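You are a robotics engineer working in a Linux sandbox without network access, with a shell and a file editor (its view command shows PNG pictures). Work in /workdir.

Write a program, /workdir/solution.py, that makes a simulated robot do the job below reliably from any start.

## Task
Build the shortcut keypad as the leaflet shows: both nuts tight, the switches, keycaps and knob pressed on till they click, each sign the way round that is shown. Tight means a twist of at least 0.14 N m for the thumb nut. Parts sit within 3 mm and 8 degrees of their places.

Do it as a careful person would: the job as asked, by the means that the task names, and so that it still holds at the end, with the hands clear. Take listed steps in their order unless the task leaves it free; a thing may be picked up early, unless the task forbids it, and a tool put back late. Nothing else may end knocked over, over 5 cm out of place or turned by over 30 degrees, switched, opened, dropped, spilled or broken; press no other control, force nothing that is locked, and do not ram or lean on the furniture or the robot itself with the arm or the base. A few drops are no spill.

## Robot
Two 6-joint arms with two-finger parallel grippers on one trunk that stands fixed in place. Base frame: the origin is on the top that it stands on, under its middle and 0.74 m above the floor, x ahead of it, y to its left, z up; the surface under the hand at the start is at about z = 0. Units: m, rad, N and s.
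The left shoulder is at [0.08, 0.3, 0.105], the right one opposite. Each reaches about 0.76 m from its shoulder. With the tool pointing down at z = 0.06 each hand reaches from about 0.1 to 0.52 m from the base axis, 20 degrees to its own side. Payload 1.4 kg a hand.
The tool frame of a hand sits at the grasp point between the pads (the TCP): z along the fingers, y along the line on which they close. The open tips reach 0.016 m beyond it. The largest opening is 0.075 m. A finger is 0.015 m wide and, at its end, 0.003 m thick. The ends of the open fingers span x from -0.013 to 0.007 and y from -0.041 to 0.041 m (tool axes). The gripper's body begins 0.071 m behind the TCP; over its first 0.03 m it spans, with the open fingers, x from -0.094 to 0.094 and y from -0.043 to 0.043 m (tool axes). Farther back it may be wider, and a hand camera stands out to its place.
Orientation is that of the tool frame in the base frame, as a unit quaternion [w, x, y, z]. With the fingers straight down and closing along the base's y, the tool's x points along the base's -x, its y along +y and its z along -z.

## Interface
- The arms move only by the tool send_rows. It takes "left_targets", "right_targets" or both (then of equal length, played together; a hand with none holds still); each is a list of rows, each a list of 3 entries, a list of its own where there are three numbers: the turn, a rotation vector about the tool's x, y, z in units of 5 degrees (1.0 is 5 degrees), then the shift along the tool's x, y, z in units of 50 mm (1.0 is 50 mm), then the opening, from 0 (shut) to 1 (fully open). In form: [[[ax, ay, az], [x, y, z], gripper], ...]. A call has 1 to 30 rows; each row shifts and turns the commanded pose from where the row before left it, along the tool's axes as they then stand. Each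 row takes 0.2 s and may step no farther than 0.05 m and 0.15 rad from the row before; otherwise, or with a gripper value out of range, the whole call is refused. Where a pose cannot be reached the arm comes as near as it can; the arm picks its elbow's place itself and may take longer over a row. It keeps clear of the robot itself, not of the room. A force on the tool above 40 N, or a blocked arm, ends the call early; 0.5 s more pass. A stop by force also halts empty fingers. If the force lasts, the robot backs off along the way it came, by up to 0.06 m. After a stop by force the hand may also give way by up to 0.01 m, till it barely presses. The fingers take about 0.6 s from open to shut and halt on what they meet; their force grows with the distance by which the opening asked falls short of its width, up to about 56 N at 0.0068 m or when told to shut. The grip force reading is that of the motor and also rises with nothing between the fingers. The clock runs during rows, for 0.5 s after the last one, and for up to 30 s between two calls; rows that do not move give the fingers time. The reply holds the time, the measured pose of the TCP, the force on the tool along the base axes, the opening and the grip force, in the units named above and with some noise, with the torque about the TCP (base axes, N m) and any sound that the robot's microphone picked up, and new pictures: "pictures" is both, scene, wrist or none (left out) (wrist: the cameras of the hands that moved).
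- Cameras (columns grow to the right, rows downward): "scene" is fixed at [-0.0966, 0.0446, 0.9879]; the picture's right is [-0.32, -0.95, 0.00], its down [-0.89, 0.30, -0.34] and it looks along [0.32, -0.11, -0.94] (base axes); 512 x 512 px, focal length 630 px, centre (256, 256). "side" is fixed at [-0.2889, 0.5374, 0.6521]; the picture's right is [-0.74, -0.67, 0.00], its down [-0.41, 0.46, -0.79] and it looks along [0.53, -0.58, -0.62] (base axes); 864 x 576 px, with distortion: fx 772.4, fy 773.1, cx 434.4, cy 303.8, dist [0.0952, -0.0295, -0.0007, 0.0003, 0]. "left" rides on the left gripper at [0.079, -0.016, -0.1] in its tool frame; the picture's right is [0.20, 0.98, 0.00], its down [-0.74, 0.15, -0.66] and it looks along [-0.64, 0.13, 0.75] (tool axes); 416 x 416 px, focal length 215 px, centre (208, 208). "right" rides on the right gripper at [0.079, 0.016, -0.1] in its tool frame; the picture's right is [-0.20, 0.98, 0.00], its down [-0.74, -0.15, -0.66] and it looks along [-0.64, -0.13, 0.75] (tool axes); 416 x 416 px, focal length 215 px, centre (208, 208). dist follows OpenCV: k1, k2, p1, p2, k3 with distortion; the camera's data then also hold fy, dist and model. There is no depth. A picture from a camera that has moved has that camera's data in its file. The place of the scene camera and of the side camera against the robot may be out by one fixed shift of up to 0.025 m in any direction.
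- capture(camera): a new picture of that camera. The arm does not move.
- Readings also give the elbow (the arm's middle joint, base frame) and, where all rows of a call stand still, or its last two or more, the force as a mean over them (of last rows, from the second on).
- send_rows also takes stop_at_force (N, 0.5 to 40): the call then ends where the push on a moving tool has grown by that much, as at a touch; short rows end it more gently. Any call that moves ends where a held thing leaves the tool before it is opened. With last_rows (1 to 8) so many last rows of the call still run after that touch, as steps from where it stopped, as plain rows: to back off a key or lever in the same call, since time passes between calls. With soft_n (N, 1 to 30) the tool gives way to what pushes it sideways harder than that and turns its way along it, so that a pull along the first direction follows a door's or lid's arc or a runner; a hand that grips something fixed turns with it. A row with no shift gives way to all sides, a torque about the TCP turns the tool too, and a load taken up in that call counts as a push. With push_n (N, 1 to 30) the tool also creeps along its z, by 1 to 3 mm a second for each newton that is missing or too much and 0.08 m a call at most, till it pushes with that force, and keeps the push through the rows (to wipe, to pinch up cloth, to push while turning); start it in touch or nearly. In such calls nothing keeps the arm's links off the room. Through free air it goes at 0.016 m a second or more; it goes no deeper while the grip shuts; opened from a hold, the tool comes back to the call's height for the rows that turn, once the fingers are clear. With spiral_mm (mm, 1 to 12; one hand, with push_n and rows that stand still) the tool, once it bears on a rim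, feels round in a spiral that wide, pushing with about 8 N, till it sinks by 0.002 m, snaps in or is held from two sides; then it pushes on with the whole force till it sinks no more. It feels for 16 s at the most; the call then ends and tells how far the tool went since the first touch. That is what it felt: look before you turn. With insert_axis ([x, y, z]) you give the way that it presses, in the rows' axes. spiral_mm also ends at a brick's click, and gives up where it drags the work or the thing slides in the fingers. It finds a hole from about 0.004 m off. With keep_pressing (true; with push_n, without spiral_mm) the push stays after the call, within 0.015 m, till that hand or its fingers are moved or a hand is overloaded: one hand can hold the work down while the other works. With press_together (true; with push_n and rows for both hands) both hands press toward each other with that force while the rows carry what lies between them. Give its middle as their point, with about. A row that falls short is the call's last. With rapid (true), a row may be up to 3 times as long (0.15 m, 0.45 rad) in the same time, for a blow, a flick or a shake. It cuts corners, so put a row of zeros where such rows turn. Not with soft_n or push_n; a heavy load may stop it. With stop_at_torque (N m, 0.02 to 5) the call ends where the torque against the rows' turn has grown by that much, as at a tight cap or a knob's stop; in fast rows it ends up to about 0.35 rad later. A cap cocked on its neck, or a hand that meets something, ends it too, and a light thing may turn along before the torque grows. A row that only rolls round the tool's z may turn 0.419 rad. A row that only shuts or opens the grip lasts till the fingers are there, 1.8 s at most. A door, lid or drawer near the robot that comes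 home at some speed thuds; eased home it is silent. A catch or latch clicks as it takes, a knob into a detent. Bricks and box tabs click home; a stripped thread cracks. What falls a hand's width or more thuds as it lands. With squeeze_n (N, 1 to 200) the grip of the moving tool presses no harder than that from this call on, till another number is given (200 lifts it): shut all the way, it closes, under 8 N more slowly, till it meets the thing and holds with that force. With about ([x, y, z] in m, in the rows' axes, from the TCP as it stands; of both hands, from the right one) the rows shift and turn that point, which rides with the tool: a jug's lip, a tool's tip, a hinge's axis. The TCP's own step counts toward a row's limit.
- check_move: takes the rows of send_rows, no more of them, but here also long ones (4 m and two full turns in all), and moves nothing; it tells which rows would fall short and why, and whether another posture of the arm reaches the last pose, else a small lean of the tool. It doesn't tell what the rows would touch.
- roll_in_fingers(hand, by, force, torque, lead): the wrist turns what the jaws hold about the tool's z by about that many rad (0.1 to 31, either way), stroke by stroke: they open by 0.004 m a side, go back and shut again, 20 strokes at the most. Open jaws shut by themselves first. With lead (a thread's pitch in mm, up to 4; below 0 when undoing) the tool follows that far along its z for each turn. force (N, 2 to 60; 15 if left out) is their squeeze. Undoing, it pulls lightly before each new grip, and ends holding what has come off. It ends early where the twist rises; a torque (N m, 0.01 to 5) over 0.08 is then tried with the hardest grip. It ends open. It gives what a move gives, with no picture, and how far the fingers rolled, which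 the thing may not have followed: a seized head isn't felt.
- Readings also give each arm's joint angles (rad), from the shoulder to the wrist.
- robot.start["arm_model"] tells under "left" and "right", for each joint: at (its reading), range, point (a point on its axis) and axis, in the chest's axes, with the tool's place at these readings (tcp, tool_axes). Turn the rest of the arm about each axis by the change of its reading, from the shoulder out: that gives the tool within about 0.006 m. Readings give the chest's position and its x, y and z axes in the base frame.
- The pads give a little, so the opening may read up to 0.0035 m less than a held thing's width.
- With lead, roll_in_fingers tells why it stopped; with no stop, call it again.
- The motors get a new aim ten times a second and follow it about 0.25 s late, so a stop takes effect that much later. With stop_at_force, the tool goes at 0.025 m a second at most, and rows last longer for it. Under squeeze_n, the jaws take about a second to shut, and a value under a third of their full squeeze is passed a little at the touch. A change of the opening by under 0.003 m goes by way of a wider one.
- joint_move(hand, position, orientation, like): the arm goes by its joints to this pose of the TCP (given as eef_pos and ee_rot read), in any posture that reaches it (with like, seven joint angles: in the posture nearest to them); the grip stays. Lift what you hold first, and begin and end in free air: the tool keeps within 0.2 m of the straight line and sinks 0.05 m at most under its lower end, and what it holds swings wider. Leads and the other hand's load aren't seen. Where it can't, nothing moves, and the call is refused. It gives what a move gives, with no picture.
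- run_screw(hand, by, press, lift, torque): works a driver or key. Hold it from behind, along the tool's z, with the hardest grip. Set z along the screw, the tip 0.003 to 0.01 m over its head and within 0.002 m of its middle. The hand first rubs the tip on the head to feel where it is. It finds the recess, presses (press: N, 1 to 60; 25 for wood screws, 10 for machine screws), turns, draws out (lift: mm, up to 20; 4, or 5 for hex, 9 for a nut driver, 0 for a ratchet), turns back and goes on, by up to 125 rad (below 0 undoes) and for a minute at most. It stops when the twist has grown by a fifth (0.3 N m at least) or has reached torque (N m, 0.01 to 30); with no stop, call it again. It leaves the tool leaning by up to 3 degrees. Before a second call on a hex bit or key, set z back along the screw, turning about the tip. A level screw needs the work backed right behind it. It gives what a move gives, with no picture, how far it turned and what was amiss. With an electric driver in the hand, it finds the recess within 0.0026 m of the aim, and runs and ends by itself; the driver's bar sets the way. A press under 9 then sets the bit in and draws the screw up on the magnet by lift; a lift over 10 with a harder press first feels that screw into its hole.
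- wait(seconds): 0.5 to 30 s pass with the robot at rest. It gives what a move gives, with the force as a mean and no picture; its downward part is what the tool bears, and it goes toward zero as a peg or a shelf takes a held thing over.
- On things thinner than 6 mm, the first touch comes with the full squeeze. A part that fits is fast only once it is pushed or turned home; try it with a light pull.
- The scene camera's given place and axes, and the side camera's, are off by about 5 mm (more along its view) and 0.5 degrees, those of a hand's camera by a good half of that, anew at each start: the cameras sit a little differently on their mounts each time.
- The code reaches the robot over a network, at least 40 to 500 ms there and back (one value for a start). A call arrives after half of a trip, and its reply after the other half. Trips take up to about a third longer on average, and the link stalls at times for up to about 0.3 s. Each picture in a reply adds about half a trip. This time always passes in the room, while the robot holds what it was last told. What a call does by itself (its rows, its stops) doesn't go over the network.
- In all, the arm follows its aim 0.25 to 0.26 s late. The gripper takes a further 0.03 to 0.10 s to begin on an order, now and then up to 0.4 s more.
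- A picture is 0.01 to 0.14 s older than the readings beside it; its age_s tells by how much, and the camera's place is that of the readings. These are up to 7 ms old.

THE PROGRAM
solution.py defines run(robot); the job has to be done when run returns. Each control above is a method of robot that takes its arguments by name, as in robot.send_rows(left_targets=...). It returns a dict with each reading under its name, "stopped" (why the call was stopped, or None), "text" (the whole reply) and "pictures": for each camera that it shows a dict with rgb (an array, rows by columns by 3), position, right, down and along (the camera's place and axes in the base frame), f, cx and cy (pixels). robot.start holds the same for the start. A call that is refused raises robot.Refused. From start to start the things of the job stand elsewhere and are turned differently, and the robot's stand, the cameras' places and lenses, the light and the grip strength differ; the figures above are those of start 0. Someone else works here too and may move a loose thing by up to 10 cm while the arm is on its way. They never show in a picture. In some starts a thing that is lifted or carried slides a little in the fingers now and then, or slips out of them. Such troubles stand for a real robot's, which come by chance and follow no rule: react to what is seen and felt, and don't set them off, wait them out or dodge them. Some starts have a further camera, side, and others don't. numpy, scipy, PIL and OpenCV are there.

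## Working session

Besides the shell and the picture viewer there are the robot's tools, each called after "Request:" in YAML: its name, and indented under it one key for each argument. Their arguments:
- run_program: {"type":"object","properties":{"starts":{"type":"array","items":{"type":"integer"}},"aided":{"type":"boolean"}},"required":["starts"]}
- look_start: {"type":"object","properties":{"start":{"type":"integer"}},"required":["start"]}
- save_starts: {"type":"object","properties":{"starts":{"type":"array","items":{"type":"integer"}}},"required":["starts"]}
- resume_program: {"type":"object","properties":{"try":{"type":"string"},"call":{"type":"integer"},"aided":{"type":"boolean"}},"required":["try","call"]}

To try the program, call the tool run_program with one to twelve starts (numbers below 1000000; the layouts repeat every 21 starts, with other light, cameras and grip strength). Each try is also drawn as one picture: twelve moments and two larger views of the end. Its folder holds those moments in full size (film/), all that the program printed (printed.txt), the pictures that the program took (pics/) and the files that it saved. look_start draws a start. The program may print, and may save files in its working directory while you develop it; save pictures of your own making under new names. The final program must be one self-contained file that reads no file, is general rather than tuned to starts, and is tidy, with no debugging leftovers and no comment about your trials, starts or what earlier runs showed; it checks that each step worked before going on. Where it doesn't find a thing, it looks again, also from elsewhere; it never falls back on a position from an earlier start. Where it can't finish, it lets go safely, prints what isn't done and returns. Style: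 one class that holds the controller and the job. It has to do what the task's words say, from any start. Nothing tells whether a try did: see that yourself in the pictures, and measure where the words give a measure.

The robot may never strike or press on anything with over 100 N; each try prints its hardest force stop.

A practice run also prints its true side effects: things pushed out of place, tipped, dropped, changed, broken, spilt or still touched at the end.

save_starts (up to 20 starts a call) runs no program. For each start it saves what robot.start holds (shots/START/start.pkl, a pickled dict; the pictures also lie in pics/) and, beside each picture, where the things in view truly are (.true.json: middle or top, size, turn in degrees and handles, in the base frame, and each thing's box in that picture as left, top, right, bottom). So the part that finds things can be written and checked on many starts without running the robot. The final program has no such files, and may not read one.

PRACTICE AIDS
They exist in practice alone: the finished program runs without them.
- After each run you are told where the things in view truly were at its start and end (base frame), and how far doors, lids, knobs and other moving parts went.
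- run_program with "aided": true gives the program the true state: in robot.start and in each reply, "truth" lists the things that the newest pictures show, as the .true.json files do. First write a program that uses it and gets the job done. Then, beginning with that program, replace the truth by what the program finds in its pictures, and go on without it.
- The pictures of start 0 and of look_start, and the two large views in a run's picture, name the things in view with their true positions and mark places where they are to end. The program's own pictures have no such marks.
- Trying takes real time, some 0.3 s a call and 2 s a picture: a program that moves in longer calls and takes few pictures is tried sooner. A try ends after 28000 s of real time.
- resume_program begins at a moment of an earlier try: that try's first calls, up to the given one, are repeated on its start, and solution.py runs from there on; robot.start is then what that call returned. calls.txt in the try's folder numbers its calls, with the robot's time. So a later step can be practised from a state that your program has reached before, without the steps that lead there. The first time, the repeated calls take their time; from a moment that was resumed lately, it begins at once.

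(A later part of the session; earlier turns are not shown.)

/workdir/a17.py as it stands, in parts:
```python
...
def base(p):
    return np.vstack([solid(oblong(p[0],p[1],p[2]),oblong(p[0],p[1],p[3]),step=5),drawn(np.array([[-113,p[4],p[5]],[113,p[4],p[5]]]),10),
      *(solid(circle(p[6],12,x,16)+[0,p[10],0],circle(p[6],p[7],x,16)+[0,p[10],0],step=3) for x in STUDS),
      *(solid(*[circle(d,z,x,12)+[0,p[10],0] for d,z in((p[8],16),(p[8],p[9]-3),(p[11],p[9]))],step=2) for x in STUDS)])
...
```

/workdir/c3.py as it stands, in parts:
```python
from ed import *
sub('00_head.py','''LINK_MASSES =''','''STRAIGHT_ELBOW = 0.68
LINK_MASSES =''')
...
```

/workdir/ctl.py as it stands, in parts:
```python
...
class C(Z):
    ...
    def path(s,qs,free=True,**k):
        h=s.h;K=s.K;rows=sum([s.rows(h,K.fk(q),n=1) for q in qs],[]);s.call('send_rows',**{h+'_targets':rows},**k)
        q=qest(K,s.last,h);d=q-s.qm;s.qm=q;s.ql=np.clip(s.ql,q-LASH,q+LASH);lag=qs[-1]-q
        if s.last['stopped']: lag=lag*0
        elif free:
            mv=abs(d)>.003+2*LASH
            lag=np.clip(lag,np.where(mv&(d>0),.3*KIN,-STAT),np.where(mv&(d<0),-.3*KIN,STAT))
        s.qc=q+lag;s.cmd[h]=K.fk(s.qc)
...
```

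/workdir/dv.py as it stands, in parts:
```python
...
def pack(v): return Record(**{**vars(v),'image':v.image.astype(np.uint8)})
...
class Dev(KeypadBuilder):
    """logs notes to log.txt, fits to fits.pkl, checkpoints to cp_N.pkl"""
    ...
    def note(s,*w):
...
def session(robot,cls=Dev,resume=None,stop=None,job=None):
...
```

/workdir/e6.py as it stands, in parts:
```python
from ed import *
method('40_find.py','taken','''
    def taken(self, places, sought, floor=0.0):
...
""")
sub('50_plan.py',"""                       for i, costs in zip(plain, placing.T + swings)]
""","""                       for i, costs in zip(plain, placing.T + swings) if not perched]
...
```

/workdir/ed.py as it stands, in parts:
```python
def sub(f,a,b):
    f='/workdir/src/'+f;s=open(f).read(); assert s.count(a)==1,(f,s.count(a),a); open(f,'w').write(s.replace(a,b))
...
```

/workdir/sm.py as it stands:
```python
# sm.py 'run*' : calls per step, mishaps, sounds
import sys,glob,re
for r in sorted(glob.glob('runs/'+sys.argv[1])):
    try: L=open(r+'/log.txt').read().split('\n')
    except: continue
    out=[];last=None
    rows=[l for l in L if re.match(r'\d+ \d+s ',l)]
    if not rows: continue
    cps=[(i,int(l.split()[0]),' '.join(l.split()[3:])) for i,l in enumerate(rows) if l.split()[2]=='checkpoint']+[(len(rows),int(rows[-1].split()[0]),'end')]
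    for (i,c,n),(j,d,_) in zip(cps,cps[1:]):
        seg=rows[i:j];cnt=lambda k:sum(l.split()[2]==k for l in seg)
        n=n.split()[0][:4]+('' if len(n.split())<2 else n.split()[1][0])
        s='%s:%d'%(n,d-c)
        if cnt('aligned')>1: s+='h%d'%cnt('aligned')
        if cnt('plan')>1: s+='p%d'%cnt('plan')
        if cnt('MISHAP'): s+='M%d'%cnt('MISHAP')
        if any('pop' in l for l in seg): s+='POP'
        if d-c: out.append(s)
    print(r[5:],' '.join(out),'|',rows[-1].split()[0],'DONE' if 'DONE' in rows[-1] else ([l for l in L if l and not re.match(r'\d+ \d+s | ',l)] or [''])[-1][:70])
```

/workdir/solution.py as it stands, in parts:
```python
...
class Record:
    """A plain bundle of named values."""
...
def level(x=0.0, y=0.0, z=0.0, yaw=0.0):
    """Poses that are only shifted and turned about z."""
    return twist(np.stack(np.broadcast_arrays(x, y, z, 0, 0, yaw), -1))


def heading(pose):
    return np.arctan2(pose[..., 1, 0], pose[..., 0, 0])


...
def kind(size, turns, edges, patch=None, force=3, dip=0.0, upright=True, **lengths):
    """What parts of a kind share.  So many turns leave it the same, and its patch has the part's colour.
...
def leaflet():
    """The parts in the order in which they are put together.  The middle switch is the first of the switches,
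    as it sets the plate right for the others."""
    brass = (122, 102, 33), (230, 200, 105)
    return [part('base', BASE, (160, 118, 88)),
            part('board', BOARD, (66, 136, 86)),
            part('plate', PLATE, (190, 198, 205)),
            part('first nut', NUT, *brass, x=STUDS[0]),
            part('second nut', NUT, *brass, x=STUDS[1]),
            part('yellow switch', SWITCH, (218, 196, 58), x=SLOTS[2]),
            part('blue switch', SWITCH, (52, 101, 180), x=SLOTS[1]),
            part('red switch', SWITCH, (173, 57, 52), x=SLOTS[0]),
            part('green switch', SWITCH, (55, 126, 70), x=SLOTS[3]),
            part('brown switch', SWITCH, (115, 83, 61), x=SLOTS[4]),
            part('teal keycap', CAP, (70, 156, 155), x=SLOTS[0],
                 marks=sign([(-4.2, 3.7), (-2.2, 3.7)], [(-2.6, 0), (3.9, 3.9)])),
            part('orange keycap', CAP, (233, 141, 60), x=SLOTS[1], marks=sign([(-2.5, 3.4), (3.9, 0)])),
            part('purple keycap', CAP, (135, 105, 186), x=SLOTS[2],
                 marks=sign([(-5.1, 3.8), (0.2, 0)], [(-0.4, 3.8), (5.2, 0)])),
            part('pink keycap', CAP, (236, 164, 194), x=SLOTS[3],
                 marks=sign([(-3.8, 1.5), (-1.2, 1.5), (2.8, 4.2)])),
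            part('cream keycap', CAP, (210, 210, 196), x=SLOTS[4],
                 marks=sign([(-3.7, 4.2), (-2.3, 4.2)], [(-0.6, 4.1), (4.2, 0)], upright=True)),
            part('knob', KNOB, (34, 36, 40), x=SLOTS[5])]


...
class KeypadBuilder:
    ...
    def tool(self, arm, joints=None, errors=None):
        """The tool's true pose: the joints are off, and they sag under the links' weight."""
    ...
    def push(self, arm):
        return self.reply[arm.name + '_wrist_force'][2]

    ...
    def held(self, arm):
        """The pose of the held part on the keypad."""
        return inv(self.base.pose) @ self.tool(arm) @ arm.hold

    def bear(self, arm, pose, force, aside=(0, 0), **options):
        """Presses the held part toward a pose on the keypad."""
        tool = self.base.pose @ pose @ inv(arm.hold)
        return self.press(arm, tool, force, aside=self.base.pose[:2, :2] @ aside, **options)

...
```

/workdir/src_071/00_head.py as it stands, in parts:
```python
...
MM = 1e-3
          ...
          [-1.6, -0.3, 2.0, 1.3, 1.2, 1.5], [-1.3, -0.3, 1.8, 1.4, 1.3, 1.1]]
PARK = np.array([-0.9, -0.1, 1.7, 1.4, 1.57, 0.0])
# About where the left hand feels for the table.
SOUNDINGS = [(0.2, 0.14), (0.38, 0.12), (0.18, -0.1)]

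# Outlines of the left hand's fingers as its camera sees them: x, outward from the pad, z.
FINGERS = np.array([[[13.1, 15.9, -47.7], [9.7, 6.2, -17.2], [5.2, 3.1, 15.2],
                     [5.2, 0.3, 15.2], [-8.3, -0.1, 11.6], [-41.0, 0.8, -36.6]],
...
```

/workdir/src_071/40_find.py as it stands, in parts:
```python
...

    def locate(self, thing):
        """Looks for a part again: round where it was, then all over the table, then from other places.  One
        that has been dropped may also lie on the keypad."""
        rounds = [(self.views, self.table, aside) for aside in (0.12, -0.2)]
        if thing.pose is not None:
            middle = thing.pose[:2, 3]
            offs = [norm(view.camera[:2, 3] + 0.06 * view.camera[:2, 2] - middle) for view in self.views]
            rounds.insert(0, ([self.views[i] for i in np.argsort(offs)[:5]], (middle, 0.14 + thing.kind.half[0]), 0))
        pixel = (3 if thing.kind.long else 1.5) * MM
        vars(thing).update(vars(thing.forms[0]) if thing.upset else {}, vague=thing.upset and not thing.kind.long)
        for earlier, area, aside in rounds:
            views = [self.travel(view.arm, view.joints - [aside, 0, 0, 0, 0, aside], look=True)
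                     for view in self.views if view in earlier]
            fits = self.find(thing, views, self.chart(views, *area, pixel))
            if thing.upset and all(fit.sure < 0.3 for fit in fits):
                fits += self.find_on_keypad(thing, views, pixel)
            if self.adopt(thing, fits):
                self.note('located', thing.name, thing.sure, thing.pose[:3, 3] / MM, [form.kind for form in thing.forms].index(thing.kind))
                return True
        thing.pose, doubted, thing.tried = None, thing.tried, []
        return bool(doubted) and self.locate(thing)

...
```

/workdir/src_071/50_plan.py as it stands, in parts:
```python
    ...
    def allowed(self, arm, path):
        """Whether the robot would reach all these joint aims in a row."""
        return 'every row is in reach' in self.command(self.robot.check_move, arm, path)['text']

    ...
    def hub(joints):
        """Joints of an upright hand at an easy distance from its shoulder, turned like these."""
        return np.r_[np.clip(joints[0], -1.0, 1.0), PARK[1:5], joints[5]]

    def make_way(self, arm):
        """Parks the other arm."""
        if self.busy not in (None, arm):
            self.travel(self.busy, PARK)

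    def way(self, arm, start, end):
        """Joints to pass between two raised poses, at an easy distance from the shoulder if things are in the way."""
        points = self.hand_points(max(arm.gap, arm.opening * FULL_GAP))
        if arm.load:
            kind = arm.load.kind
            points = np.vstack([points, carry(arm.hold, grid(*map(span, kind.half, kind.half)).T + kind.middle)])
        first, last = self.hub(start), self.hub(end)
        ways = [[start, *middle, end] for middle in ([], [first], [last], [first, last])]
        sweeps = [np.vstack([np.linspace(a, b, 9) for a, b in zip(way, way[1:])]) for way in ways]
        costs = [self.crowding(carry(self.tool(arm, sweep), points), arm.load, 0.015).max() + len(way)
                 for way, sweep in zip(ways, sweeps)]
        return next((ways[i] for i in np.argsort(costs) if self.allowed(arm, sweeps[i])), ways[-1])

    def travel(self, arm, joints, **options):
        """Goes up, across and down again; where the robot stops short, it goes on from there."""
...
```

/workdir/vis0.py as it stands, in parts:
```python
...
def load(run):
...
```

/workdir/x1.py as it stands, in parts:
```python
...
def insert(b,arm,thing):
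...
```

View /workdir/view/a.png

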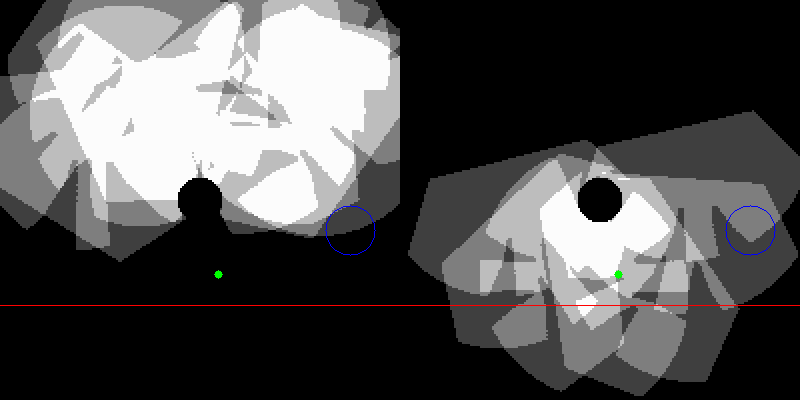

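```bash
cd /workdir && python - <<'E'
from ed import *
sub('00_head.py',"""PARK = np.array([-0.9, -0.1, 1.7, 1.4, 1.57, 0.0])
""","""PARK = np.array([-0.9, -0.1, 1.7, 1.4, 1.57, 0.0])
# The middle joints of a hand that is drawn in to pass the mast, and the views behind an arm's foot.
TUCKED = [-0.45, 2.0, 1.45, 1.57]
BEHIND = [np.r_[swing, TUCKED, roll] for swing, roll in
          [(1.5, -1.6), (2.1, -1.3), (2.7, -1.6), (2.9, 1.3), (-2.5, -1.0), (-2.4, 1.3), (-1.9, 1.3)]]
""")
sub('50_plan.py',"""        first, last = self.hub(start), self.hub(end)
        ways = [[start, *middle, end] for middle in ([], [first], [last], [first, last])]
""","""        first, last = self.hub(start), self.hub(end)
        tucked = [np.r_[joints[0], TUCKED, joints[5]] for joints in (start, end)]
        ways = [[start, *middle, end] for middle in ([], [first], [last], [first, last], tucked)]
""")
sub('50_plan.py',"""        return next((ways[i] for i in np.argsort(costs) if self.allowed(arm, sweeps[i])), ways[-1])
""","""        order = np.argsort(costs, kind='stable')
        return next((ways[i] for i in order if self.allowed(arm, sweeps[i])), ways[order[order > 2][0]])
""")
sub('40_find.py','''        """Looks for a part again: round where it was, then all over the table, then from other places.  One
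        that has been dropped may also lie on the keypad."""
        rounds = [(self.views, self.table, aside) for aside in (0.12, -0.2)]
        if thing.pose is not None:
            middle = thing.pose[:2, 3]
            offs = [norm(view.camera[:2, 3] + 0.06 * view.camera[:2, 2] - middle) for view in self.views]
            rounds.insert(0, ([self.views[i] for i in np.argsort(offs)[:5]], (middle, 0.14 + thing.kind.half[0]), 0))
        pixel = (3 if thing.kind.long else 1.5) * MM
        vars(thing).update(vars(thing.forms[0]) if thing.upset else {}, vague=thing.upset and not thing.kind.long)
        for earlier, area, aside in rounds:
            views = [self.travel(view.arm, view.joints - [aside, 0, 0, 0, 0, aside], look=True)
                     for view in self.views if view in earlier]
''','''        """Looks for a part again, from more and more places.  One that has been dropped may also lie on the keypad."""
        pixel = (3 if thing.kind.long else 1.5) * MM
        vars(thing).update(vars(thing.forms[0]) if thing.upset else {}, vague=thing.upset and not thing.kind.long)
        for stations, area in self.rounds(thing):
            views = [self.travel(arm, joints, look=True) for arm, joints in stations]
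''')
sub('40_find.py','''    def locate(self, thing):
''','''    def rounds(self, thing):
        """From where to look for a part, and in which area: round where it was, all over the table twice, and
        behind each arm's foot.  That comes sooner if the part lay near there."""
        wide = [([(view.arm, view.joints - [aside, 0, 0, 0, 0, aside]) for view in self.views], self.table)
                for aside in (0.12, -0.2)]
        behind = [([(arm, joints) for joints in BEHIND], ((-0.04, 0.31 * arm.side), (0.12, 0.31))) for arm in self.arms]
        if thing.pose is None:
            return wide + behind
        x, y = middle = thing.pose[:2, 3]
        offs = [norm(view.camera[:2, 3] + 0.06 * view.camera[:2, 2] - middle) for view in self.views]
        nearest = [self.views[i] for i in sorted(np.argsort(offs)[:5])]
        near = [([(view.arm, view.joints) for view in nearest], (middle, 0.14 + thing.kind.half[0]))]
        if x < 0.11:
            near.append(behind.pop(int(y < 0)))
        return near + wide + behind

    def locate(self, thing):
''')
E
./mk.sh; python fin.py
cat > exp073.py <<'E'
import sys,os;sys.path.insert(0,'/workdir')
from dv import *
S=int(os.getcwd().split('start')[-1]) if 'start' in os.getcwd() else 0
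class Exp(Dev):
    limit=900;stop='teal keycap';shots=[]
    def shove(s,arm,way,force=2.5,look=False):
        way=np.array(way,float);way/=norm(way);kind=arm.load.kind
        x=(inv(s.base.pose)@s.tool(arm))[0,3]
        pose=level(*s.held(arm)[:2,3],kind.seat,heading(s.held(arm)))
        pose=level(x)@level(yaw=-way[1]*.35*x)@level(-x)@pose
        v=s.bear(arm,pose,1,force*way,look=True)
        s.shots.append((arm.load.name,way,Record(**{**vars(pack(v)),'arm':Record(name=arm.name,lens=arm.lens)}),s.base.pose,v.tool@arm.hold,np.array(s.reply[arm.name+'_wrist_force'])@s.base.pose[:3,:3]))
        s.note('shove',way,s.shots[-1][-1])
    def thread(s,arm,yaw):
        ok=Dev.thread(s,arm,yaw)
        if ok:
            if S%3==0:
                for way in (0,1),(0,-1),(1,0),(-1,0),(1,1),(-1,-1),(-1,1): s.shove(arm,way)
            s.shove(arm,(1,-1) if S%2 else (0,-1))
            pickle.dump(s.shots,open('shots.pkl','wb'))
        return ok
    def loosen(s,nut):
        s.note('POPPED')
        if S!=402: raise KeyboardInterrupt
        Dev.loosen(s,nut)
    def build(s):
        for a in s.arms:
            s.make_way(a)
            for T in TUCKED,PARK[1:5],[.3,1.5,1.3,1.57]:
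                p=np.vstack([np.linspace(a.aim,np.r_[1.,T,0],4)[1:],np.linspace(np.r_[1.,T,0],np.r_[2.9,T,0],12)[1:]])
                s.note('mast',a.name,s.allowed(a,p),s.robot.log[-1][2]['text'][:150].replace('\n',' '))
        Dev.build(s)
def run(robot): session(robot,Exp)
E
cp exp073.py solution.py
```

```text
1940 lines; long: []
unused defs ['run', '__init__', '__init__']
unused consts []
```

Request:
run_program:
  starts: [402,210,220,223,224,226,228,230,301,302,303,305]
  aided: true

```text
start 402: the program ran to its end; ended at 880 s after 901 calls; force stops 0; side effects: none; picture: runs/073_start402/film.png
truly, at the start (base frame, m): keypad base middle [0.215, -0.013, 0.019], turned -87.0 degrees; circuit board middle [0.343, 0.266, 0.009], turned 151.0 degrees; switch plate middle [0.399, -0.056, 0.012], turned -88.0 degrees; thumb nut middle [0.297, 0.13, 0.007], turned -127.0 degrees; thumb nut middle [0.247, 0.15, 0.007], turned -113.0 degrees; red key switch middle [0.347, 0.103, 0.008], turned 162.0 degrees; blue key switch middle [0.14, -0.02, 0.008], turned 60.0 degrees; yellow key switch middle [-0.004, 0.209, 0.008], turned -40.0 degrees; green key switch middle [0.285, 0.035, 0.008], turned -79.0 degrees; brown key switch middle [0.158, 0.153, 0.008], turned 165.0 degrees; teal keycap middle [0.36, -0.271, 0.006], turned -172.0 degrees; orange keycap middle [0.285, 0.07, 0.006], turned 109.0 degrees; purple keycap middle [0.121, -0.098, 0.006], turned 162.0 degrees; pink keycap middle [0.04, -0.077, 0.006], turned 85.0 degrees; cream keycap middle [0.248, -0.26, 0.006], turned -138.0 degrees; knurled knob middle [0.15, -0.26, 0.009], turned 16.0 degrees
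truly, at the end (base frame, m): keypad base middle [0.215, -0.013, 0.019], turned -87.0 degrees; circuit board middle [0.221, -0.013, 0.027], turned -87.0 degrees; switch plate middle [0.221, -0.013, 0.023], turned -87.0 degrees; thumb nut middle [0.226, -0.107, 0.032], turned -152.0 degrees; thumb nut middle [0.217, 0.082, 0.032], turned -142.0 degrees; red key switch middle [0.347, 0.103, 0.008], turned 162.0 degrees; blue key switch middle [0.14, -0.02, 0.008], turned 60.0 degrees; yellow key switch middle [0.033, 0.26, 0.008], turned -41.0 degrees; green key switch middle [0.285, 0.035, 0.008], turned -79.0 degrees; brown key switch middle [0.158, 0.153, 0.008], turned 165.0 degrees; teal keycap middle [0.36, -0.271, 0.006], turned -172.0 degrees; orange keycap middle [0.285, 0.07, 0.006], turned 109.0 degrees; purple keycap middle [0.121, -0.098, 0.006], turned 162.0 degrees; pink keycap middle [0.04, -0.077, 0.006], turned 85.0 degrees; cream keycap middle [0.248, -0.26, 0.006], turned -138.0 degrees; knurled knob middle [0.15, -0.26, 0.009], turned 16.0 degrees
cpu 73

start 210: the program ran to its end; ended at 892 s after 905 calls; force stops 0; side effects: none; picture: runs/073_start210/film.png
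truly, at the start (base frame, m): keypad base middle [0.202, -0.019, 0.019], turned -92.0 degrees; circuit board middle [0.297, -0.05, 0.019], turned -90.0 degrees; switch plate middle [0.371, -0.051, 0.012], turned -85.0 degrees; thumb nut middle [0.233, 0.14, 0.007], turned -83.0 degrees; thumb nut middle [0.014, 0.071, 0.007], turned 162.0 degrees; red key switch middle [0.007, 0.189, 0.008], turned -52.0 degrees; blue key switch middle [0.358, 0.239, 0.008], turned 14.0 degrees; yellow key switch middle [0.068, 0.091, 0.008], turned -13.0 degrees; green key switch middle [0.037, 0.137, 0.008], turned -5.0 degrees; brown key switch middle [0.084, 0.023, 0.008], turned -74.0 degrees; teal keycap middle [0.093, -0.043, 0.006], turned 22.0 degrees; orange keycap middle [0.052, -0.096, 0.006], turned -179.0 degrees; purple keycap middle [0.203, -0.235, 0.006], turned 2.0 degrees; pink keycap middle [0.155, -0.318, 0.006], turned 169.0 degrees; cream keycap middle [0.202, -0.295, 0.006], turned 50.0 degrees; knurled knob middle [0.401, -0.263, 0.009], turned 60.0 degrees
truly, at the end (base frame, m): keypad base middle [0.201, -0.019, 0.019], turned -93.0 degrees; circuit board middle [0.207, -0.019, 0.027], turned -93.0 degrees; switch plate middle [0.207, -0.019, 0.023], turned -93.0 degrees; thumb nut middle [0.212, 0.076, 0.032], turned -125.0 degrees; thumb nut middle [0.203, -0.114, 0.032], turned 99.0 degrees; red key switch middle [0.3, 0.092, 0.008], turned 161.0 degrees; blue key switch middle [0.209, 0.017, 0.028], turned -3.0 degrees; yellow key switch middle [0.208, -0.007, 0.028], turned -93.0 degrees; green key switch middle [0.037, 0.137, 0.008], turned -5.0 degrees; brown key switch middle [0.084, 0.023, 0.008], turned -74.0 degrees; teal keycap middle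 [0.093, -0.043, 0.006], turned 22.0 degrees; orange keycap middle [0.052, -0.096, 0.006], turned -179.0 degrees; purple keycap middle [0.203, -0.235, 0.006], turned 2.0 degrees; pink keycap middle [0.155, -0.318, 0.006], turned 169.0 degrees; cream keycap middle [0.202, -0.295, 0.006], turned 50.0 degrees; knurled knob middle [0.401, -0.263, 0.009], turned 60.0 degrees
cpu 71

start 220: the program ran to its end; ended at 747 s after 433 calls; force stops 0; side effects: none; picture: runs/073_start220/film.png
truly, at the start (base frame, m): keypad base middle [0.246, 0.096, 0.019], turned -91.0 degrees; circuit board middle [0.38, 0.178, 0.017], turned 73.0 degrees; switch plate middle [0.429, 0.093, 0.012], turned -93.0 degrees; thumb nut middle [0.239, 0.367, 0.007], turned -111.0 degrees; thumb nut middle [0.116, 0.243, 0.007], turned 99.0 degrees; red key switch middle [0.231, 0.43, 0.008], turned -119.0 degrees; blue key switch middle [0.3, 0.349, 0.008], turned 20.0 degrees; yellow key switch middle [0.219, 0.242, 0.008], turned 117.0 degrees; green key switch middle [0.151, 0.341, 0.008], turned 16.0 degrees; brown key switch middle [0.27, 0.307, 0.008], turned -2.0 degrees; teal keycap middle [0.195, -0.076, 0.006], turned 63.0 degrees; purple keycap middle [0.078, -0.132, 0.006], turned -36.0 degrees; pink keycap middle [0.321, -0.15, 0.006], turned 155.0 degrees; cream keycap middle [0.277, -0.095, 0.006], turned 152.0 degrees; knurled knob middle [0.351, -0.073, 0.009], turned 125.0 degrees; output transformer middle [0.39, -0.3, 0.022], turned -90.0 degrees
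truly, at the end (base frame, m): keypad base middle [0.245, 0.096, 0.019], turned -91.0 degrees; circuit board middle [0.252, 0.096, 0.027], turned -91.0 degrees; switch plate middle [0.252, 0.096, 0.023], turned -91.0 degrees; thumb nut middle [0.254, 0.191, 0.032], turned -141.0 degrees; thumb nut middle [0.251, 0.001, 0.032], turned -16.0 degrees; red key switch middle [0.231, 0.43, 0.008], turned -119.0 degrees; blue key switch middle [0.3, 0.349, 0.008], turned 20.0 degrees; yellow key switch middle [0.252, 0.108, 0.027], turned -1.0 degrees; green key switch middle [0.151, 0.341, 0.008], turned 16.0 degrees; brown key switch middle [0.27, 0.307, 0.008], turned -2.0 degrees; teal keycap middle [0.195, -0.076, 0.006], turned 63.0 degrees; purple keycap middle [0.078, -0.132, 0.006], turned -36.0 degrees; pink keycap middle [0.321, -0.15, 0.006], turned 155.0 degrees; cream keycap middle [0.277, -0.095, 0.006], turned 152.0 degrees; knurled knob middle [0.351, -0.073, 0.009], turned 125.0 degrees; brass nut middle [0.225, -0.405, 0.007], turned -90.0 degrees
cpu 58

start 223: the program ran to its end; ended at 1526 s after 915 calls; force stops 0; side effects: none; picture: runs/073_start223/film.png
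truly, at the start (base frame, m): keypad base middle [0.157, 0.022, 0.019], turned 89.0 degrees; circuit board middle [0.302, -0.014, 0.019], turned -103.0 degrees; switch plate middle [0.377, -0.05, 0.012], turned -90.0 degrees; thumb nut middle [0.387, 0.142, 0.007], turned 11.0 degrees; thumb nut middle [0.055, 0.135, 0.007], turned 169.0 degrees; red key switch middle [0.165, 0.179, 0.008], turned -162.0 degrees; blue key switch middle [0.098, 0.167, 0.008], turned 20.0 degrees; yellow key switch middle [0.281, 0.263, 0.008], turned -150.0 degrees; green key switch middle [0.302, 0.153, 0.008], turned -16.0 degrees; brown key switch middle [0.12, 0.203, 0.008], turned 39.0 degrees; teal keycap middle [0.32, -0.369, 0.006], turned 68.0 degrees; orange keycap middle [0.151, -0.141, 0.006], turned 44.0 degrees; purple keycap middle [0.302, -0.328, 0.006], turned -105.0 degrees; pink keycap middle [0.051, -0.143, 0.006], turned -61.0 degrees; cream keycap middle [0.112, -0.215, 0.006], turned -58.0 degrees; knurled knob middle [0.388, -0.194, 0.009], turned -119.0 degrees
truly, at the end (base frame, m): keypad base middle [0.157, 0.022, 0.019], turned 89.0 degrees; circuit board middle [0.15, 0.022, 0.027], turned 89.0 degrees; switch plate middle [0.15, 0.022, 0.023], turned -91.0 degrees; thumb nut middle [0.147, -0.073, 0.032], turned -55.0 degrees; thumb nut middle [0.152, 0.117, 0.032], turned 130.0 degrees; red key switch middle [0.149, -0.038, 0.028], turned 88.0 degrees; blue key switch middle [0.149, -0.014, 0.028], turned 88.0 degrees; yellow key switch middle [0.15, 0.01, 0.028], turned 178.0 degrees; green key switch middle [0.151, 0.034, 0.028], turned -2.0 degrees; brown key switch middle [0.151, 0.058, 0.028], turned 89.0 degrees; teal keycap middle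 [0.149, -0.038, 0.037], turned 88.0 degrees; orange keycap middle [0.149, -0.014, 0.037], turned 89.0 degrees; purple keycap middle [0.15, 0.01, 0.037], turned 88.0 degrees; pink keycap middle [0.151, 0.034, 0.037], turned 89.0 degrees; cream keycap middle [0.151, 0.058, 0.037], turned 89.0 degrees; knurled knob middle [0.388, -0.194, 0.009], turned -119.0 degrees
Trying again: the purple keycap slipped out of the fingers
cpu 80

start 224: the program ran to its end; ended at 680 s after 392 calls; force stops 0; side effects: none; picture: runs/073_start224/film.png
truly, at the start (base frame, m): keypad base middle [0.248, 0.005, 0.019], turned -102.0 degrees; circuit board middle [0.347, 0.0, 0.019], turned -90.0 degrees; switch plate middle [0.423, 0.007, 0.012], turned -96.0 degrees; thumb nut middle [0.156, 0.202, 0.007], turned -36.0 degrees; thumb nut middle [0.437, 0.218, 0.007], turned -100.0 degrees; red key switch middle [0.256, 0.208, 0.008], turned -170.0 degrees; blue key switch middle [0.294, 0.177, 0.008], turned 166.0 degrees; yellow key switch middle [0.202, 0.208, 0.008], turned -72.0 degrees; green key switch middle [0.189, 0.278, 0.008], turned 45.0 degrees; brown key switch middle [0.335, 0.205, 0.008], turned -56.0 degrees; teal keycap middle [0.212, -0.237, 0.006], turned -129.0 degrees; orange keycap middle [0.093, -0.115, 0.006], turned -116.0 degrees; purple keycap middle [0.066, -0.023, 0.006], turned -87.0 degrees; pink keycap middle [0.415, -0.181, 0.006], turned 168.0 degrees; cream keycap middle [0.165, -0.146, 0.006], turned 130.0 degrees; knurled knob middle [0.282, -0.205, 0.009], turned 82.0 degrees
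truly, at the end (base frame, m): keypad base middle [0.248, 0.006, 0.019], turned -102.0 degrees; circuit board middle [0.255, 0.004, 0.027], turned -102.0 degrees; switch plate middle [0.255, 0.005, 0.023], turned -102.0 degrees; thumb nut middle [0.235, -0.089, 0.032], turned -90.0 degrees; thumb nut middle [0.275, 0.097, 0.032], turned -145.0 degrees; red key switch middle [0.256, 0.208, 0.008], turned -170.0 degrees; blue key switch middle [0.294, 0.177, 0.008], turned 166.0 degrees; yellow key switch middle [0.257, 0.016, 0.027], turned -102.0 degrees; green key switch middle [0.189, 0.278, 0.008], turned 45.0 degrees; brown key switch middle [0.335, 0.205, 0.008], turned -56.0 degrees; teal keycap middle [0.212, -0.237, 0.006], turned -129.0 degrees; orange keycap middle [0.093, -0.115, 0.006], turned -116.0 degrees; purple keycap middle [0.066, -0.023, 0.006], turned -87.0 degrees; pink keycap middle [0.415, -0.181, 0.006], turned 168.0 degrees; cream keycap middle [0.165, -0.146, 0.006], turned 130.0 degrees; knurled knob middle [0.282, -0.205, 0.009], turned 82.0 degrees
cpu 57

start 226: the program ran to its end; ended at 1373 s after 902 calls; force stops 0; side effects: none; picture: runs/073_start226/film.png
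truly, at the start (base frame, m): keypad base middle [0.248, 0.0, 0.019], turned -90.0 degrees; circuit board middle [0.152, -0.173, 0.009], turned -178.0 degrees; switch plate middle [0.419, -0.008, 0.012], turned -88.0 degrees; thumb nut middle [0.288, 0.272, 0.007], turned -7.0 degrees; thumb nut middle [0.23, 0.274, 0.007], turned -111.0 degrees; red key switch middle [0.285, 0.186, 0.008], turned -85.0 degrees; blue key switch middle [0.141, -0.005, 0.008], turned -91.0 degrees; yellow key switch middle [0.325, 0.207, 0.008], turned 6.0 degrees; green key switch middle [0.355, 0.263, 0.008], turned -74.0 degrees; brown key switch middle [0.159, 0.217, 0.008], turned 4.0 degrees; teal keycap middle [0.401, -0.308, 0.006], turned 33.0 degrees; orange keycap middle [0.236, -0.313, 0.006], turned 41.0 degrees; purple keycap middle [0.136, 0.05, 0.006], turned 138.0 degrees; pink keycap middle [0.419, -0.166, 0.006], turned -167.0 degrees; cream keycap middle [0.44, -0.247, 0.006], turned 32.0 degrees; knurled knob middle [0.34, 0.116, 0.009], turned 25.0 degrees
truly, at the end (base frame, m): keypad base middle [0.248, 0.0, 0.019], turned -90.0 degrees; circuit board middle [0.254, 0.0, 0.027], turned -90.0 degrees; switch plate middle [0.254, 0.0, 0.023], turned -90.0 degrees; thumb nut middle [0.255, -0.095, 0.032], turned -26.0 degrees; thumb nut middle [0.255, 0.095, 0.032], turned -139.0 degrees; red key switch middle [0.254, 0.06, 0.028], turned -90.0 degrees; blue key switch middle [0.254, 0.036, 0.028], turned 180.0 degrees; yellow key switch middle [0.254, 0.012, 0.028], turned 0.0 degrees; green key switch middle [0.254, -0.012, 0.028], turned -90.0 degrees; brown key switch middle [0.254, -0.036, 0.028], turned 0.0 degrees; teal keycap middle [0.254, 0.06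, 0.037], turned -90.0 degrees; orange keycap middle [0.254, 0.036, 0.037], turned -91.0 degrees; purple keycap middle [0.165, 0.083, 0.006], turned -179.0 degrees; pink keycap middle [0.419, -0.166, 0.006], turned -167.0 degrees; cream keycap middle [0.44, -0.247, 0.006], turned 32.0 degrees; knurled knob middle [0.34, 0.116, 0.009], turned 25.0 degrees
Trying again: the blue switch slipped out of the fingers
Trying again: the fingers missed the blue switch
cpu 79

start 228: the program ran to its end; ended at 1142 s after 794 calls; force stops 0; side effects: none; picture: runs/073_start228/film.png
truly, at the start (base frame, m): keypad base middle [0.26, 0.005, 0.019], turned -87.0 degrees; circuit board middle [0.353, 0.008, 0.019], turned -89.0 degrees; switch plate middle [0.421, 0.001, 0.012], turned -88.0 degrees; thumb nut middle [0.229, 0.191, 0.007], turned 140.0 degrees; thumb nut middle [0.151, 0.255, 0.007], turned 61.0 degrees; red key switch middle [0.371, 0.227, 0.008], turned 88.0 degrees; blue key switch middle [0.188, 0.375, 0.008], turned -164.0 degrees; yellow key switch middle [0.131, 0.151, 0.008], turned 130.0 degrees; green key switch middle [0.305, 0.192, 0.008], turned 129.0 degrees; brown key switch middle [0.159, 0.053, 0.008], turned -129.0 degrees; teal keycap middle [0.126, -0.169, 0.006], turned -12.0 degrees; orange keycap middle [0.323, -0.177, 0.006], turned -37.0 degrees; purple keycap middle [0.441, -0.225, 0.006], turned 97.0 degrees; pink keycap middle [0.18, -0.21, 0.006], turned 115.0 degrees; cream keycap middle [0.229, -0.301, 0.006], turned 30.0 degrees; knurled knob middle [0.287, -0.244, 0.009], turned 170.0 degrees
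truly, at the end (base frame, m): keypad base middle [0.259, 0.005, 0.019], turned -87.0 degrees; circuit board middle [0.265, 0.006, 0.027], turned -87.0 degrees; switch plate middle [0.265, 0.006, 0.023], turned -87.0 degrees; thumb nut middle [0.26, 0.101, 0.032], turned 112.0 degrees; thumb nut middle [0.271, -0.089, 0.032], turned 142.0 degrees; red key switch middle [0.262, 0.066, 0.028], turned 93.0 degrees; blue key switch middle [0.263, 0.042, 0.028], turned -177.0 degrees; yellow key switch middle [0.265, 0.018, 0.028], turned 93.0 degrees; green key switch middle [0.266, -0.006, 0.028], turned 93.0 degrees; brown key switch middle [0.267, -0.03, 0.028], turned -177.0 degrees; teal keycap middle [0.262, 0.066, 0.037], turned -88.0 degrees; orange keycap middle [0.263, 0.042, 0.037], turned -87.0 degrees; purple keycap middle [0.265, 0.018, 0.037], turned -87.0 degrees; pink keycap middle [0.266, -0.006, 0.037], turned -87.0 degrees; cream keycap middle [0.267, -0.03, 0.037], turned -87.0 degrees; knurled knob middle [0.269, -0.054, 0.034], turned 176.0 degrees
The keypad is built.
cpu 69

start 230: the program ran to its end; ended at 1570 s after 902 calls; force stops 0; side effects: none; picture: runs/073_start230/film.png
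truly, at the start (base frame, m): keypad base middle [0.234, -0.076, 0.019], turned -93.0 degrees; circuit board middle [0.355, -0.057, 0.019], turned -106.0 degrees; switch plate middle [0.427, -0.1, 0.012], turned -90.0 degrees; thumb nut middle [0.195, 0.134, 0.007], turned -120.0 degrees; thumb nut middle [0.438, 0.091, 0.007], turned -103.0 degrees; red key switch middle [0.09, -0.159, 0.008], turned -6.0 degrees; blue key switch middle [0.303, 0.158, 0.008], turned 178.0 degrees; yellow key switch middle [0.147, -0.135, 0.008], turned -129.0 degrees; green key switch middle [0.157, 0.16, 0.008], turned 171.0 degrees; brown key switch middle [0.201, 0.203, 0.008], turned -3.0 degrees; teal keycap middle [0.354, -0.223, 0.006], turned -68.0 degrees; orange keycap middle [0.33, -0.321, 0.006], turned 147.0 degrees; purple keycap middle [0.205, -0.328, 0.006], turned -113.0 degrees; pink keycap middle [0.249, -0.255, 0.006], turned -7.0 degrees; cream keycap middle [0.132, -0.205, 0.006], turned -148.0 degrees; knurled knob middle [0.397, -0.386, 0.009], turned 173.0 degrees
truly, at the end (base frame, m): keypad base middle [0.233, -0.076, 0.019], turned -93.0 degrees; circuit board middle [0.239, -0.076, 0.027], turned -93.0 degrees; switch plate middle [0.239, -0.076, 0.023], turned -93.0 degrees; thumb nut middle [0.235, -0.172, 0.032], turned -153.0 degrees; thumb nut middle [0.245, 0.018, 0.032], turned -169.0 degrees; red key switch middle [0.243, -0.016, 0.028], turned -3.0 degrees; blue key switch middle [0.241, -0.04, 0.028], turned 177.0 degrees; yellow key switch middle [0.24, -0.064, 0.028], turned -93.0 degrees; green key switch middle [0.239, -0.088, 0.028], turned 87.0 degrees; brown key switch middle [0.237, -0.112, 0.028], turned 87.0 degrees; teal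 keycap middle [0.243, -0.016, 0.037], turned -93.0 degrees; orange keycap middle [0.241, -0.04, 0.037], turned -94.0 degrees; purple keycap middle [0.24, -0.064, 0.037], turned -93.0 degrees; pink keycap middle [0.239, -0.088, 0.037], turned -93.0 degrees; cream keycap middle [0.297, 0.077, 0.006], turned 164.0 degrees; knurled knob middle [0.397, -0.386, 0.009], turned 173.0 degrees
Trying again: the teal keycap is not between the fingers
cpu 75

start 301: the program ran to its end; ended at 661 s after 563 calls; force stops 0; side effects: none; picture: runs/073_start301/film.png
truly, at the start (base frame, m): keypad base middle [0.248, 0.164, 0.019], turned -88.0 degrees; circuit board middle [0.362, 0.27, 0.018], turned 74.0 degrees; switch plate middle [0.424, 0.194, 0.012], turned -97.0 degrees; thumb nut middle [0.11, 0.218, 0.007], turned -30.0 degrees; thumb nut middle [0.165, 0.267, 0.007], turned -56.0 degrees; red key switch middle [0.158, 0.127, 0.008], turned 171.0 degrees; blue key switch middle [0.222, 0.328, 0.008], turned -24.0 degrees; yellow key switch middle [0.398, 0.485, 0.008], turned 75.0 degrees; green key switch middle [0.451, 0.34, 0.008], turned -58.0 degrees; brown key switch middle [0.183, 0.445, 0.008], turned -142.0 degrees; teal keycap middle [0.317, 0.036, 0.006], turned 131.0 degrees; orange keycap middle [0.249, 0.0, 0.006], turned 75.0 degrees; purple keycap middle [0.401, -0.021, 0.006], turned -180.0 degrees; pink keycap middle [0.221, -0.098, 0.006], turned 108.0 degrees; cream keycap middle [0.046, 0.159, 0.006], turned -148.0 degrees; knurled knob middle [0.119, -0.013, 0.009], turned 148.0 degrees
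truly, at the end (base frame, m): keypad base middle [0.247, 0.164, 0.019], turned -89.0 degrees; circuit board middle [0.254, 0.165, 0.027], turned -89.0 degrees; switch plate middle [0.254, 0.164, 0.023], turned -89.0 degrees; thumb nut middle [0.252, 0.259, 0.032], turned 2.0 degrees; thumb nut middle [0.256, 0.069, 0.032], turned -87.0 degrees; red key switch middle [0.158, 0.127, 0.008], turned 171.0 degrees; blue key switch middle [0.222, 0.328, 0.008], turned -24.0 degrees; yellow key switch middle [0.254, 0.176, 0.027], turned 1.0 degrees; green key switch middle [0.451, 0.34, 0.008], turned -58.0 degrees; brown key switch middle [0.183, 0.445, 0.008], turned -142.0 degrees; teal keycap middle [0.317, 0.036, 0.006], turned 131.0 degrees; orange keycap middle [0.249, 0.0, 0.006], turned 75.0 degrees; purple keycap middle [0.401, -0.021, 0.006], turned -180.0 degrees; pink keycap middle [0.221, -0.098, 0.006], turned 108.0 degrees; cream keycap middle [0.046, 0.159, 0.006], turned -148.0 degrees; knurled knob middle [0.119, -0.013, 0.009], turned 148.0 degrees
cpu 61

start 302: the program ran to its end; ended at 1229 s after 902 calls; force stops 0; side effects: none; picture: runs/073_start302/film.png
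truly, at the start (base frame, m): keypad base middle [0.245, -0.097, 0.019], turned -88.0 degrees; circuit board middle [0.347, -0.05, 0.019], turned -90.0 degrees; switch plate middle [0.444, -0.081, 0.012], turned -91.0 degrees; thumb nut middle [0.156, -0.057, 0.007], turned -140.0 degrees; thumb nut middle [0.171, 0.258, 0.007], turned -149.0 degrees; red key switch middle [0.336, 0.105, 0.008], turned 78.0 degrees; blue key switch middle [0.416, 0.086, 0.008], turned 12.0 degrees; yellow key switch middle [0.044, 0.104, 0.008], turned 140.0 degrees; green key switch middle [0.457, 0.051, 0.008], turned 83.0 degrees; brown key switch middle [0.306, 0.195, 0.008], turned 145.0 degrees; teal keycap middle [0.415, -0.248, 0.006], turned -149.0 degrees; orange keycap middle [0.226, -0.363, 0.006], turned 136.0 degrees; purple keycap middle [0.317, -0.233, 0.006], turned 66.0 degrees; pink keycap middle [0.149, -0.106, 0.006], turned -177.0 degrees; cream keycap middle [0.37, -0.318, 0.006], turned 175.0 degrees; knurled knob middle [0.249, -0.278, 0.009], turned 130.0 degrees
truly, at the end (base frame, m): keypad base middle [0.244, -0.097, 0.019], turned -88.0 degrees; circuit board middle [0.251, -0.097, 0.027], turned -88.0 degrees; switch plate middle [0.251, -0.097, 0.023], turned -88.0 degrees; thumb nut middle [0.248, -0.002, 0.032], turned -169.0 degrees; thumb nut middle [0.254, -0.192, 0.032], turned 178.0 degrees; red key switch middle [0.249, -0.037, 0.028], turned 91.0 degrees; blue key switch middle [0.249, -0.061, 0.028], turned 2.0 degrees; yellow key switch middle [0.25, -0.085, 0.028], turned 91.0 degrees; green key switch middle [0.251, -0.109, 0.028], turned 2.0 degrees; brown key switch middle [0.252, -0.133, 0.028], turned 92.0 degrees; teal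 keycap middle [0.249, -0.037, 0.037], turned -88.0 degrees; orange keycap middle [0.249, -0.061, 0.037], turned -88.0 degrees; purple keycap middle [0.25, -0.085, 0.037], turned -89.0 degrees; pink keycap middle [0.251, -0.109, 0.037], turned -88.0 degrees; cream keycap middle [0.37, -0.318, 0.006], turned 175.0 degrees; knurled knob middle [0.249, -0.278, 0.009], turned 130.0 degrees
Trying again: the green switch slipped out of the fingers
cpu 86

start 303: the program ran to its end; ended at 1374 s after 903 calls; force stops 0; side effects: none; picture: runs/073_start303/film.png
truly, at the start (base frame, m): keypad base middle [0.239, -0.114, 0.019], turned -91.0 degrees; circuit board middle [0.366, 0.194, 0.009], turned 88.0 degrees; switch plate middle [0.436, -0.097, 0.012], turned -99.0 degrees; thumb nut middle [0.271, 0.144, 0.007], turned 61.0 degrees; thumb nut middle [0.21, 0.037, 0.007], turned 147.0 degrees; red key switch middle [0.13, 0.013, 0.008], turned -80.0 degrees; blue key switch middle [0.282, 0.034, 0.008], turned 146.0 degrees; yellow key switch middle [0.132, -0.058, 0.008], turned -81.0 degrees; green key switch middle [0.196, 0.185, 0.008], turned 50.0 degrees; brown key switch middle [0.152, 0.129, 0.008], turned 8.0 degrees; teal keycap middle [0.388, -0.314, 0.006], turned -107.0 degrees; orange keycap middle [0.15, -0.184, 0.006], turned -102.0 degrees; purple keycap middle [0.172, -0.233, 0.006], turned -76.0 degrees; pink keycap middle [0.166, -0.32, 0.006], turned 54.0 degrees; cream keycap middle [0.295, -0.338, 0.006], turned 145.0 degrees; knurled knob middle [0.338, -0.175, 0.009], turned -53.0 degrees
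truly, at the end (base frame, m): keypad base middle [0.239, -0.114, 0.019], turned -91.0 degrees; circuit board middle [0.245, -0.114, 0.027], turned -91.0 degrees; switch plate middle [0.245, -0.114, 0.023], turned -91.0 degrees; thumb nut middle [0.248, -0.019, 0.032], turned 26.0 degrees; thumb nut middle [0.243, -0.209, 0.032], turned 118.0 degrees; red key switch middle [0.247, -0.054, 0.028], turned -91.0 degrees; blue key switch middle [0.246, -0.078, 0.028], turned 178.0 degrees; yellow key switch middle [0.246, -0.102, 0.028], turned -91.0 degrees; green key switch middle [0.245, -0.126, 0.029], turned 179.0 degrees; brown key switch middle [0.152, 0.129, 0.008], turned 8.0 degrees; teal keycap middle [0.388, -0.314, 0.006], turned -107.0 degrees; orange keycap middle [0.15, -0.184, 0.006], turned -102.0 degrees; purple keycap middle [0.172, -0.233, 0.006], turned -76.0 degrees; pink keycap middle [0.166, -0.32, 0.006], turned 54.0 degrees; cream keycap middle [0.295, -0.338, 0.006], turned 145.0 degrees; knurled knob middle [0.338, -0.175, 0.009], turned -53.0 degrees
Trying again: the green switch does not sit in its place
Trying again: the fingers missed the green switch
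Trying again: the fingers missed the green switch
Trying again: the fingers missed the green switch
Trying again: the fingers missed the green switch
cpu 100

start 305: the program ran to its end; ended at 1299 s after 919 calls; force stops 0; side effects: none; picture: runs/073_start305/film.png
truly, at the start (base frame, m): keypad base middle [0.232, -0.081, 0.019], turned -77.0 degrees; circuit board middle [0.352, -0.102, 0.019], turned -95.0 degrees; switch plate middle [0.455, -0.108, 0.01], turned -85.0 degrees; thumb nut middle [0.045, 0.073, 0.007], turned 32.0 degrees; thumb nut middle [0.341, 0.089, 0.007], turned -116.0 degrees; red key switch middle [0.234, -0.259, 0.008], turned -53.0 degrees; blue key switch middle [0.417, 0.141, 0.008], turned -136.0 degrees; yellow key switch middle [0.312, 0.141, 0.008], turned -30.0 degrees; green key switch middle [0.104, 0.176, 0.008], turned -142.0 degrees; brown key switch middle [0.16, 0.108, 0.008], turned 77.0 degrees; teal keycap middle [0.137, -0.035, 0.006], turned 95.0 degrees; orange keycap middle [0.26, -0.38, 0.006], turned 161.0 degrees; purple keycap middle [0.139, -0.246, 0.006], turned -72.0 degrees; pink keycap middle [0.289, -0.229, 0.006], turned 1.0 degrees; cream keycap middle [0.397, -0.317, 0.006], turned -53.0 degrees; knurled knob middle [0.116, -0.15, 0.009], turned -84.0 degrees
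truly, at the end (base frame, m): keypad base middle [0.231, -0.081, 0.019], turned -77.0 degrees; circuit board middle [0.238, -0.08, 0.027], turned -77.0 degrees; switch plate middle [0.238, -0.08, 0.023], turned -77.0 degrees; thumb nut middle [0.217, 0.013, 0.032], turned -48.0 degrees; thumb nut middle [0.26, -0.172, 0.032], turned -166.0 degrees; red key switch middle [0.224, -0.022, 0.028], turned -77.0 degrees; blue key switch middle [0.23, -0.045, 0.028], turned -166.0 degrees; yellow key switch middle [0.235, -0.068, 0.028], turned -77.0 degrees; green key switch middle [0.241, -0.092, 0.028], turned -77.0 degrees; brown key switch middle [0.246, -0.115, 0.028], turned 13.0 degrees; teal keycap middle [0.224, -0.022, 0.037], turned -77.0 degrees; orange keycap middle [0.23, -0.045, 0.037], turned -78.0 degrees; purple keycap middle [0.139, -0.246, 0.006], turned -72.0 degrees; pink keycap middle [0.289, -0.229, 0.006], turned 1.0 degrees; cream keycap middle [0.397, -0.317, 0.006], turned -53.0 degrees; knurled knob middle [0.116, -0.15, 0.009], turned -84.0 degrees
Trying again: the green switch is not between the fingers
Trying again: the green switch is not between the fingers
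cpu 83
```

```bash
cd /workdir; python sm.py '073*' | cut -c1-200; grep -h mast runs/073_start402/log.txt runs/073_start210/log.txt | cut -c1-220; grep -c POPPED runs/073*/log.txt | tr '\n' ' '; grep -h shove runs/073_start{402,228}/log.txt
```

```text
073_start210 boar:44 plat:49 firsn:106 secon:516p4 yells:37 blues:32 reds:43 | 895 
073_start220 boar:34 plat:28 firsn:104 secon:164p2 yells:33POP | 433 
073_start223 boar:31 plat:30 firsn:121 secon:108 yells:30 blues:58p2 reds:38 grees:31 brows:67p2 tealk:35 orank:32 purpk:73p2M1 pinkk:62h2p2 creak:67p2 | 855 
073_start224 boar:36 plat:34 firsn:106 secon:110 yells:33POP | 392 
073_start226 boar:87h2p2 plat:36 firsn:120 secon:108 yells:41 blues:136h2p3M2 reds:66p2 grees:38 brows:35 tealk:61p2 orank:70h2p2 purpk:31p2 | 899 
073_start228 boar:46 plat:44 firsn:103 secon:153p2 yells:35 blues:33 reds:37 grees:34 brows:30 tealk:30 orank:37 purpk:27 pinkk:26 creak:49p2 knob:37 | 794 DONE
073_start230 boar:34 plat:31 firsn:114 secon:118 yells:35 blues:35 reds:81p2 grees:58 brows:63p2 tealk:77p3M1 orank:31 purpk:29 pinkk:62h2p2 creak:60p3 | 900 
073_start301 boar:32 plat:32 firsn:255p2 secon:136p2 yells:38POP | 563 
073_start302 boar:85h4p2 plat:42 firsn:104 secon:141h2p2 yells:36 blues:45 reds:40 grees:102p3M1 brows:55p2 tealk:62p2 orank:28 purpk:52p2 pinkk:26 creak:12 | 900 
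073_start303 boar:66h2p2 plat:37 firsn:111 secon:99 yells:32 blues:39 reds:29 grees:416h2p5M5 | 900 
073_start305 boar:29 plat:59p2 firsn:156p2 secon:114 yells:52 blues:64h2 reds:35 grees:184p4M2 brows:31 tealk:50p2 orank:28 | 874 
073_start402 boar:48 plat:39 firsn:102 secon:109 yells:24 | 389 
62 179s mast left True every row is in reach
63 179s mast left False left hand would fall short: row 8, 9, 10, 11, 12, 13, 14 (row 8: the arm would meet the robot's body; short by 0.025 m and 0.105 rad; another posture 
64 179s mast left False left hand would fall short: row 7, 8, 9, 10, 11, 12, 13, 14 (row 7: the arm would meet the robot's body; short by 0.004 m and 0.017 rad; another postu
65 179s mast right True every row is in reach
66 179s mast right False right hand would fall short: row 8, 9, 10, 11, 12, 13, 14 (row 8: the arm would meet the robot's body; short by 0.026 m and 0.122 rad; another posture
67 179s mast right False right hand would fall short: row 7, 8, 9, 10, 11, 12, 13, 14 (row 7: the arm would meet the robot's body; short by 0.005 m and 0.017 rad; another post
63 168s mast left True every row is in reach
64 168s mast left False left hand would fall short: row 8, 9, 10, 11, 12, 13, 14 (row 8: the arm would meet the robot's body; short by 0.025 m and 0.105 rad; another posture 
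65 168s mast left False left hand would fall short: row 7, 8, 9, 10, 11, 12, 13, 14 (row 7: the arm would meet the robot's body; short by 0.004 m and 0.017 rad; another postu
66 168s mast right True every row is in reach
67 168s mast right False right hand would fall short: row 8, 9, 10, 11, 12, 13, 14 (row 8: the arm would meet the robot's body; short by 0.025 m and 0.105 rad; another posture
68 168s mast right False right hand would fall short: row 8, 9, 10, 11, 12, 13, 14 (row 8: the arm would meet the robot's body; short by 0.057 m and 0.175 rad; another posture
runs/073_start210/log.txt:0 runs/073_start220/log.txt:1 runs/073_start223/log.txt:0 runs/073_start224/log.txt:1 runs/073_start226/log.txt:0 runs/073_start228/log.txt:0 runs/073_start230/log.txt:0 runs/073_start301/log.txt:1 runs/073_start302/log.txt:0 runs/073_start303/log.txt:0 runs/073_start305/log.txt:0 runs/073_start402/log.txt:0 105 241s shove [0.0 1.0] [-2.2 -2.1 0.4]
106 244s shove [0.0 -1.0] [-0.8 3.6 1.7]
107 247s shove [1.0 0.0] [-0.8 0.5 2.7]
108 250s shove [-1.0 0.0] [0.3 -0.6 0.5]
109 254s shove [0.7 0.7] [-0.3 -1.6 3.1]
110 257s shove [-0.7 -0.7] [0.9 1.3 1.2]
111 259s shove [-0.7 0.7] [3.1 0.0 3.8]
112 262s shove [0.0 -1.0] [2.7 5.1 3.2]
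144 308s shove [0.0 1.0] [-0.7 -2.5 1.6]
145 311s shove [0.0 -1.0] [-0.8 1.4 1.4]
146 313s shove [1.0 0.0] [-4.0 0.8 0.1]
147 316s shove [-1.0 0.0] [1.7 -0.4 -2.0]
148 319s shove [0.7 0.7] [-1.4 -2.8 -0.7]
149 322s shove [-0.7 -0.7] [-0.3 1.1 1.4]
150 324s shove [-0.7 0.7] [2.3 -1.9 -1.0]
151 328s shove [0.0 -1.0] [1.2 1.5 0.6]
109 219s shove [0.0 1.0] [-0.6 -2.1 1.3]
110 222s shove [0.0 -1.0] [1.7 2.2 1.8]
111 225s shove [1.0 0.0] [-3.6 2.0 1.7]
112 228s shove [-1.0 0.0] [0.1 0.0 1.9]
113 230s shove [0.7 0.7] [-0.5 -2.6 0.8]
114 233s shove [-0.7 -0.7] [1.9 0.2 1.7]
115 235s shove [-0.7 0.7] [1.7 -0.5 2.2]
116 238s shove [0.0 -1.0] [0.8 2.1 2.2]
153 279s shove [0.0 1.0] [-0.2 -1.4 0.4]
154 282s shove [0.0 -1.0] [1.2 1.0 -0.4]
155 284s shove [1.0 0.0] [-1.7 0.5 1.5]
156 288s shove [-1.0 0.0] [1.8 0.6 0.1]
157 290s shove [0.7 0.7] [-0.4 -2.1 -0.2]
158 293s shove [-0.7 -0.7] [0.8 1.4 0.0]
159 295s shove [-0.7 0.7] [2.2 -2.7 -0.0]
160 298s shove [0.0 -1.0] [1.5 2.6 1.1]
```

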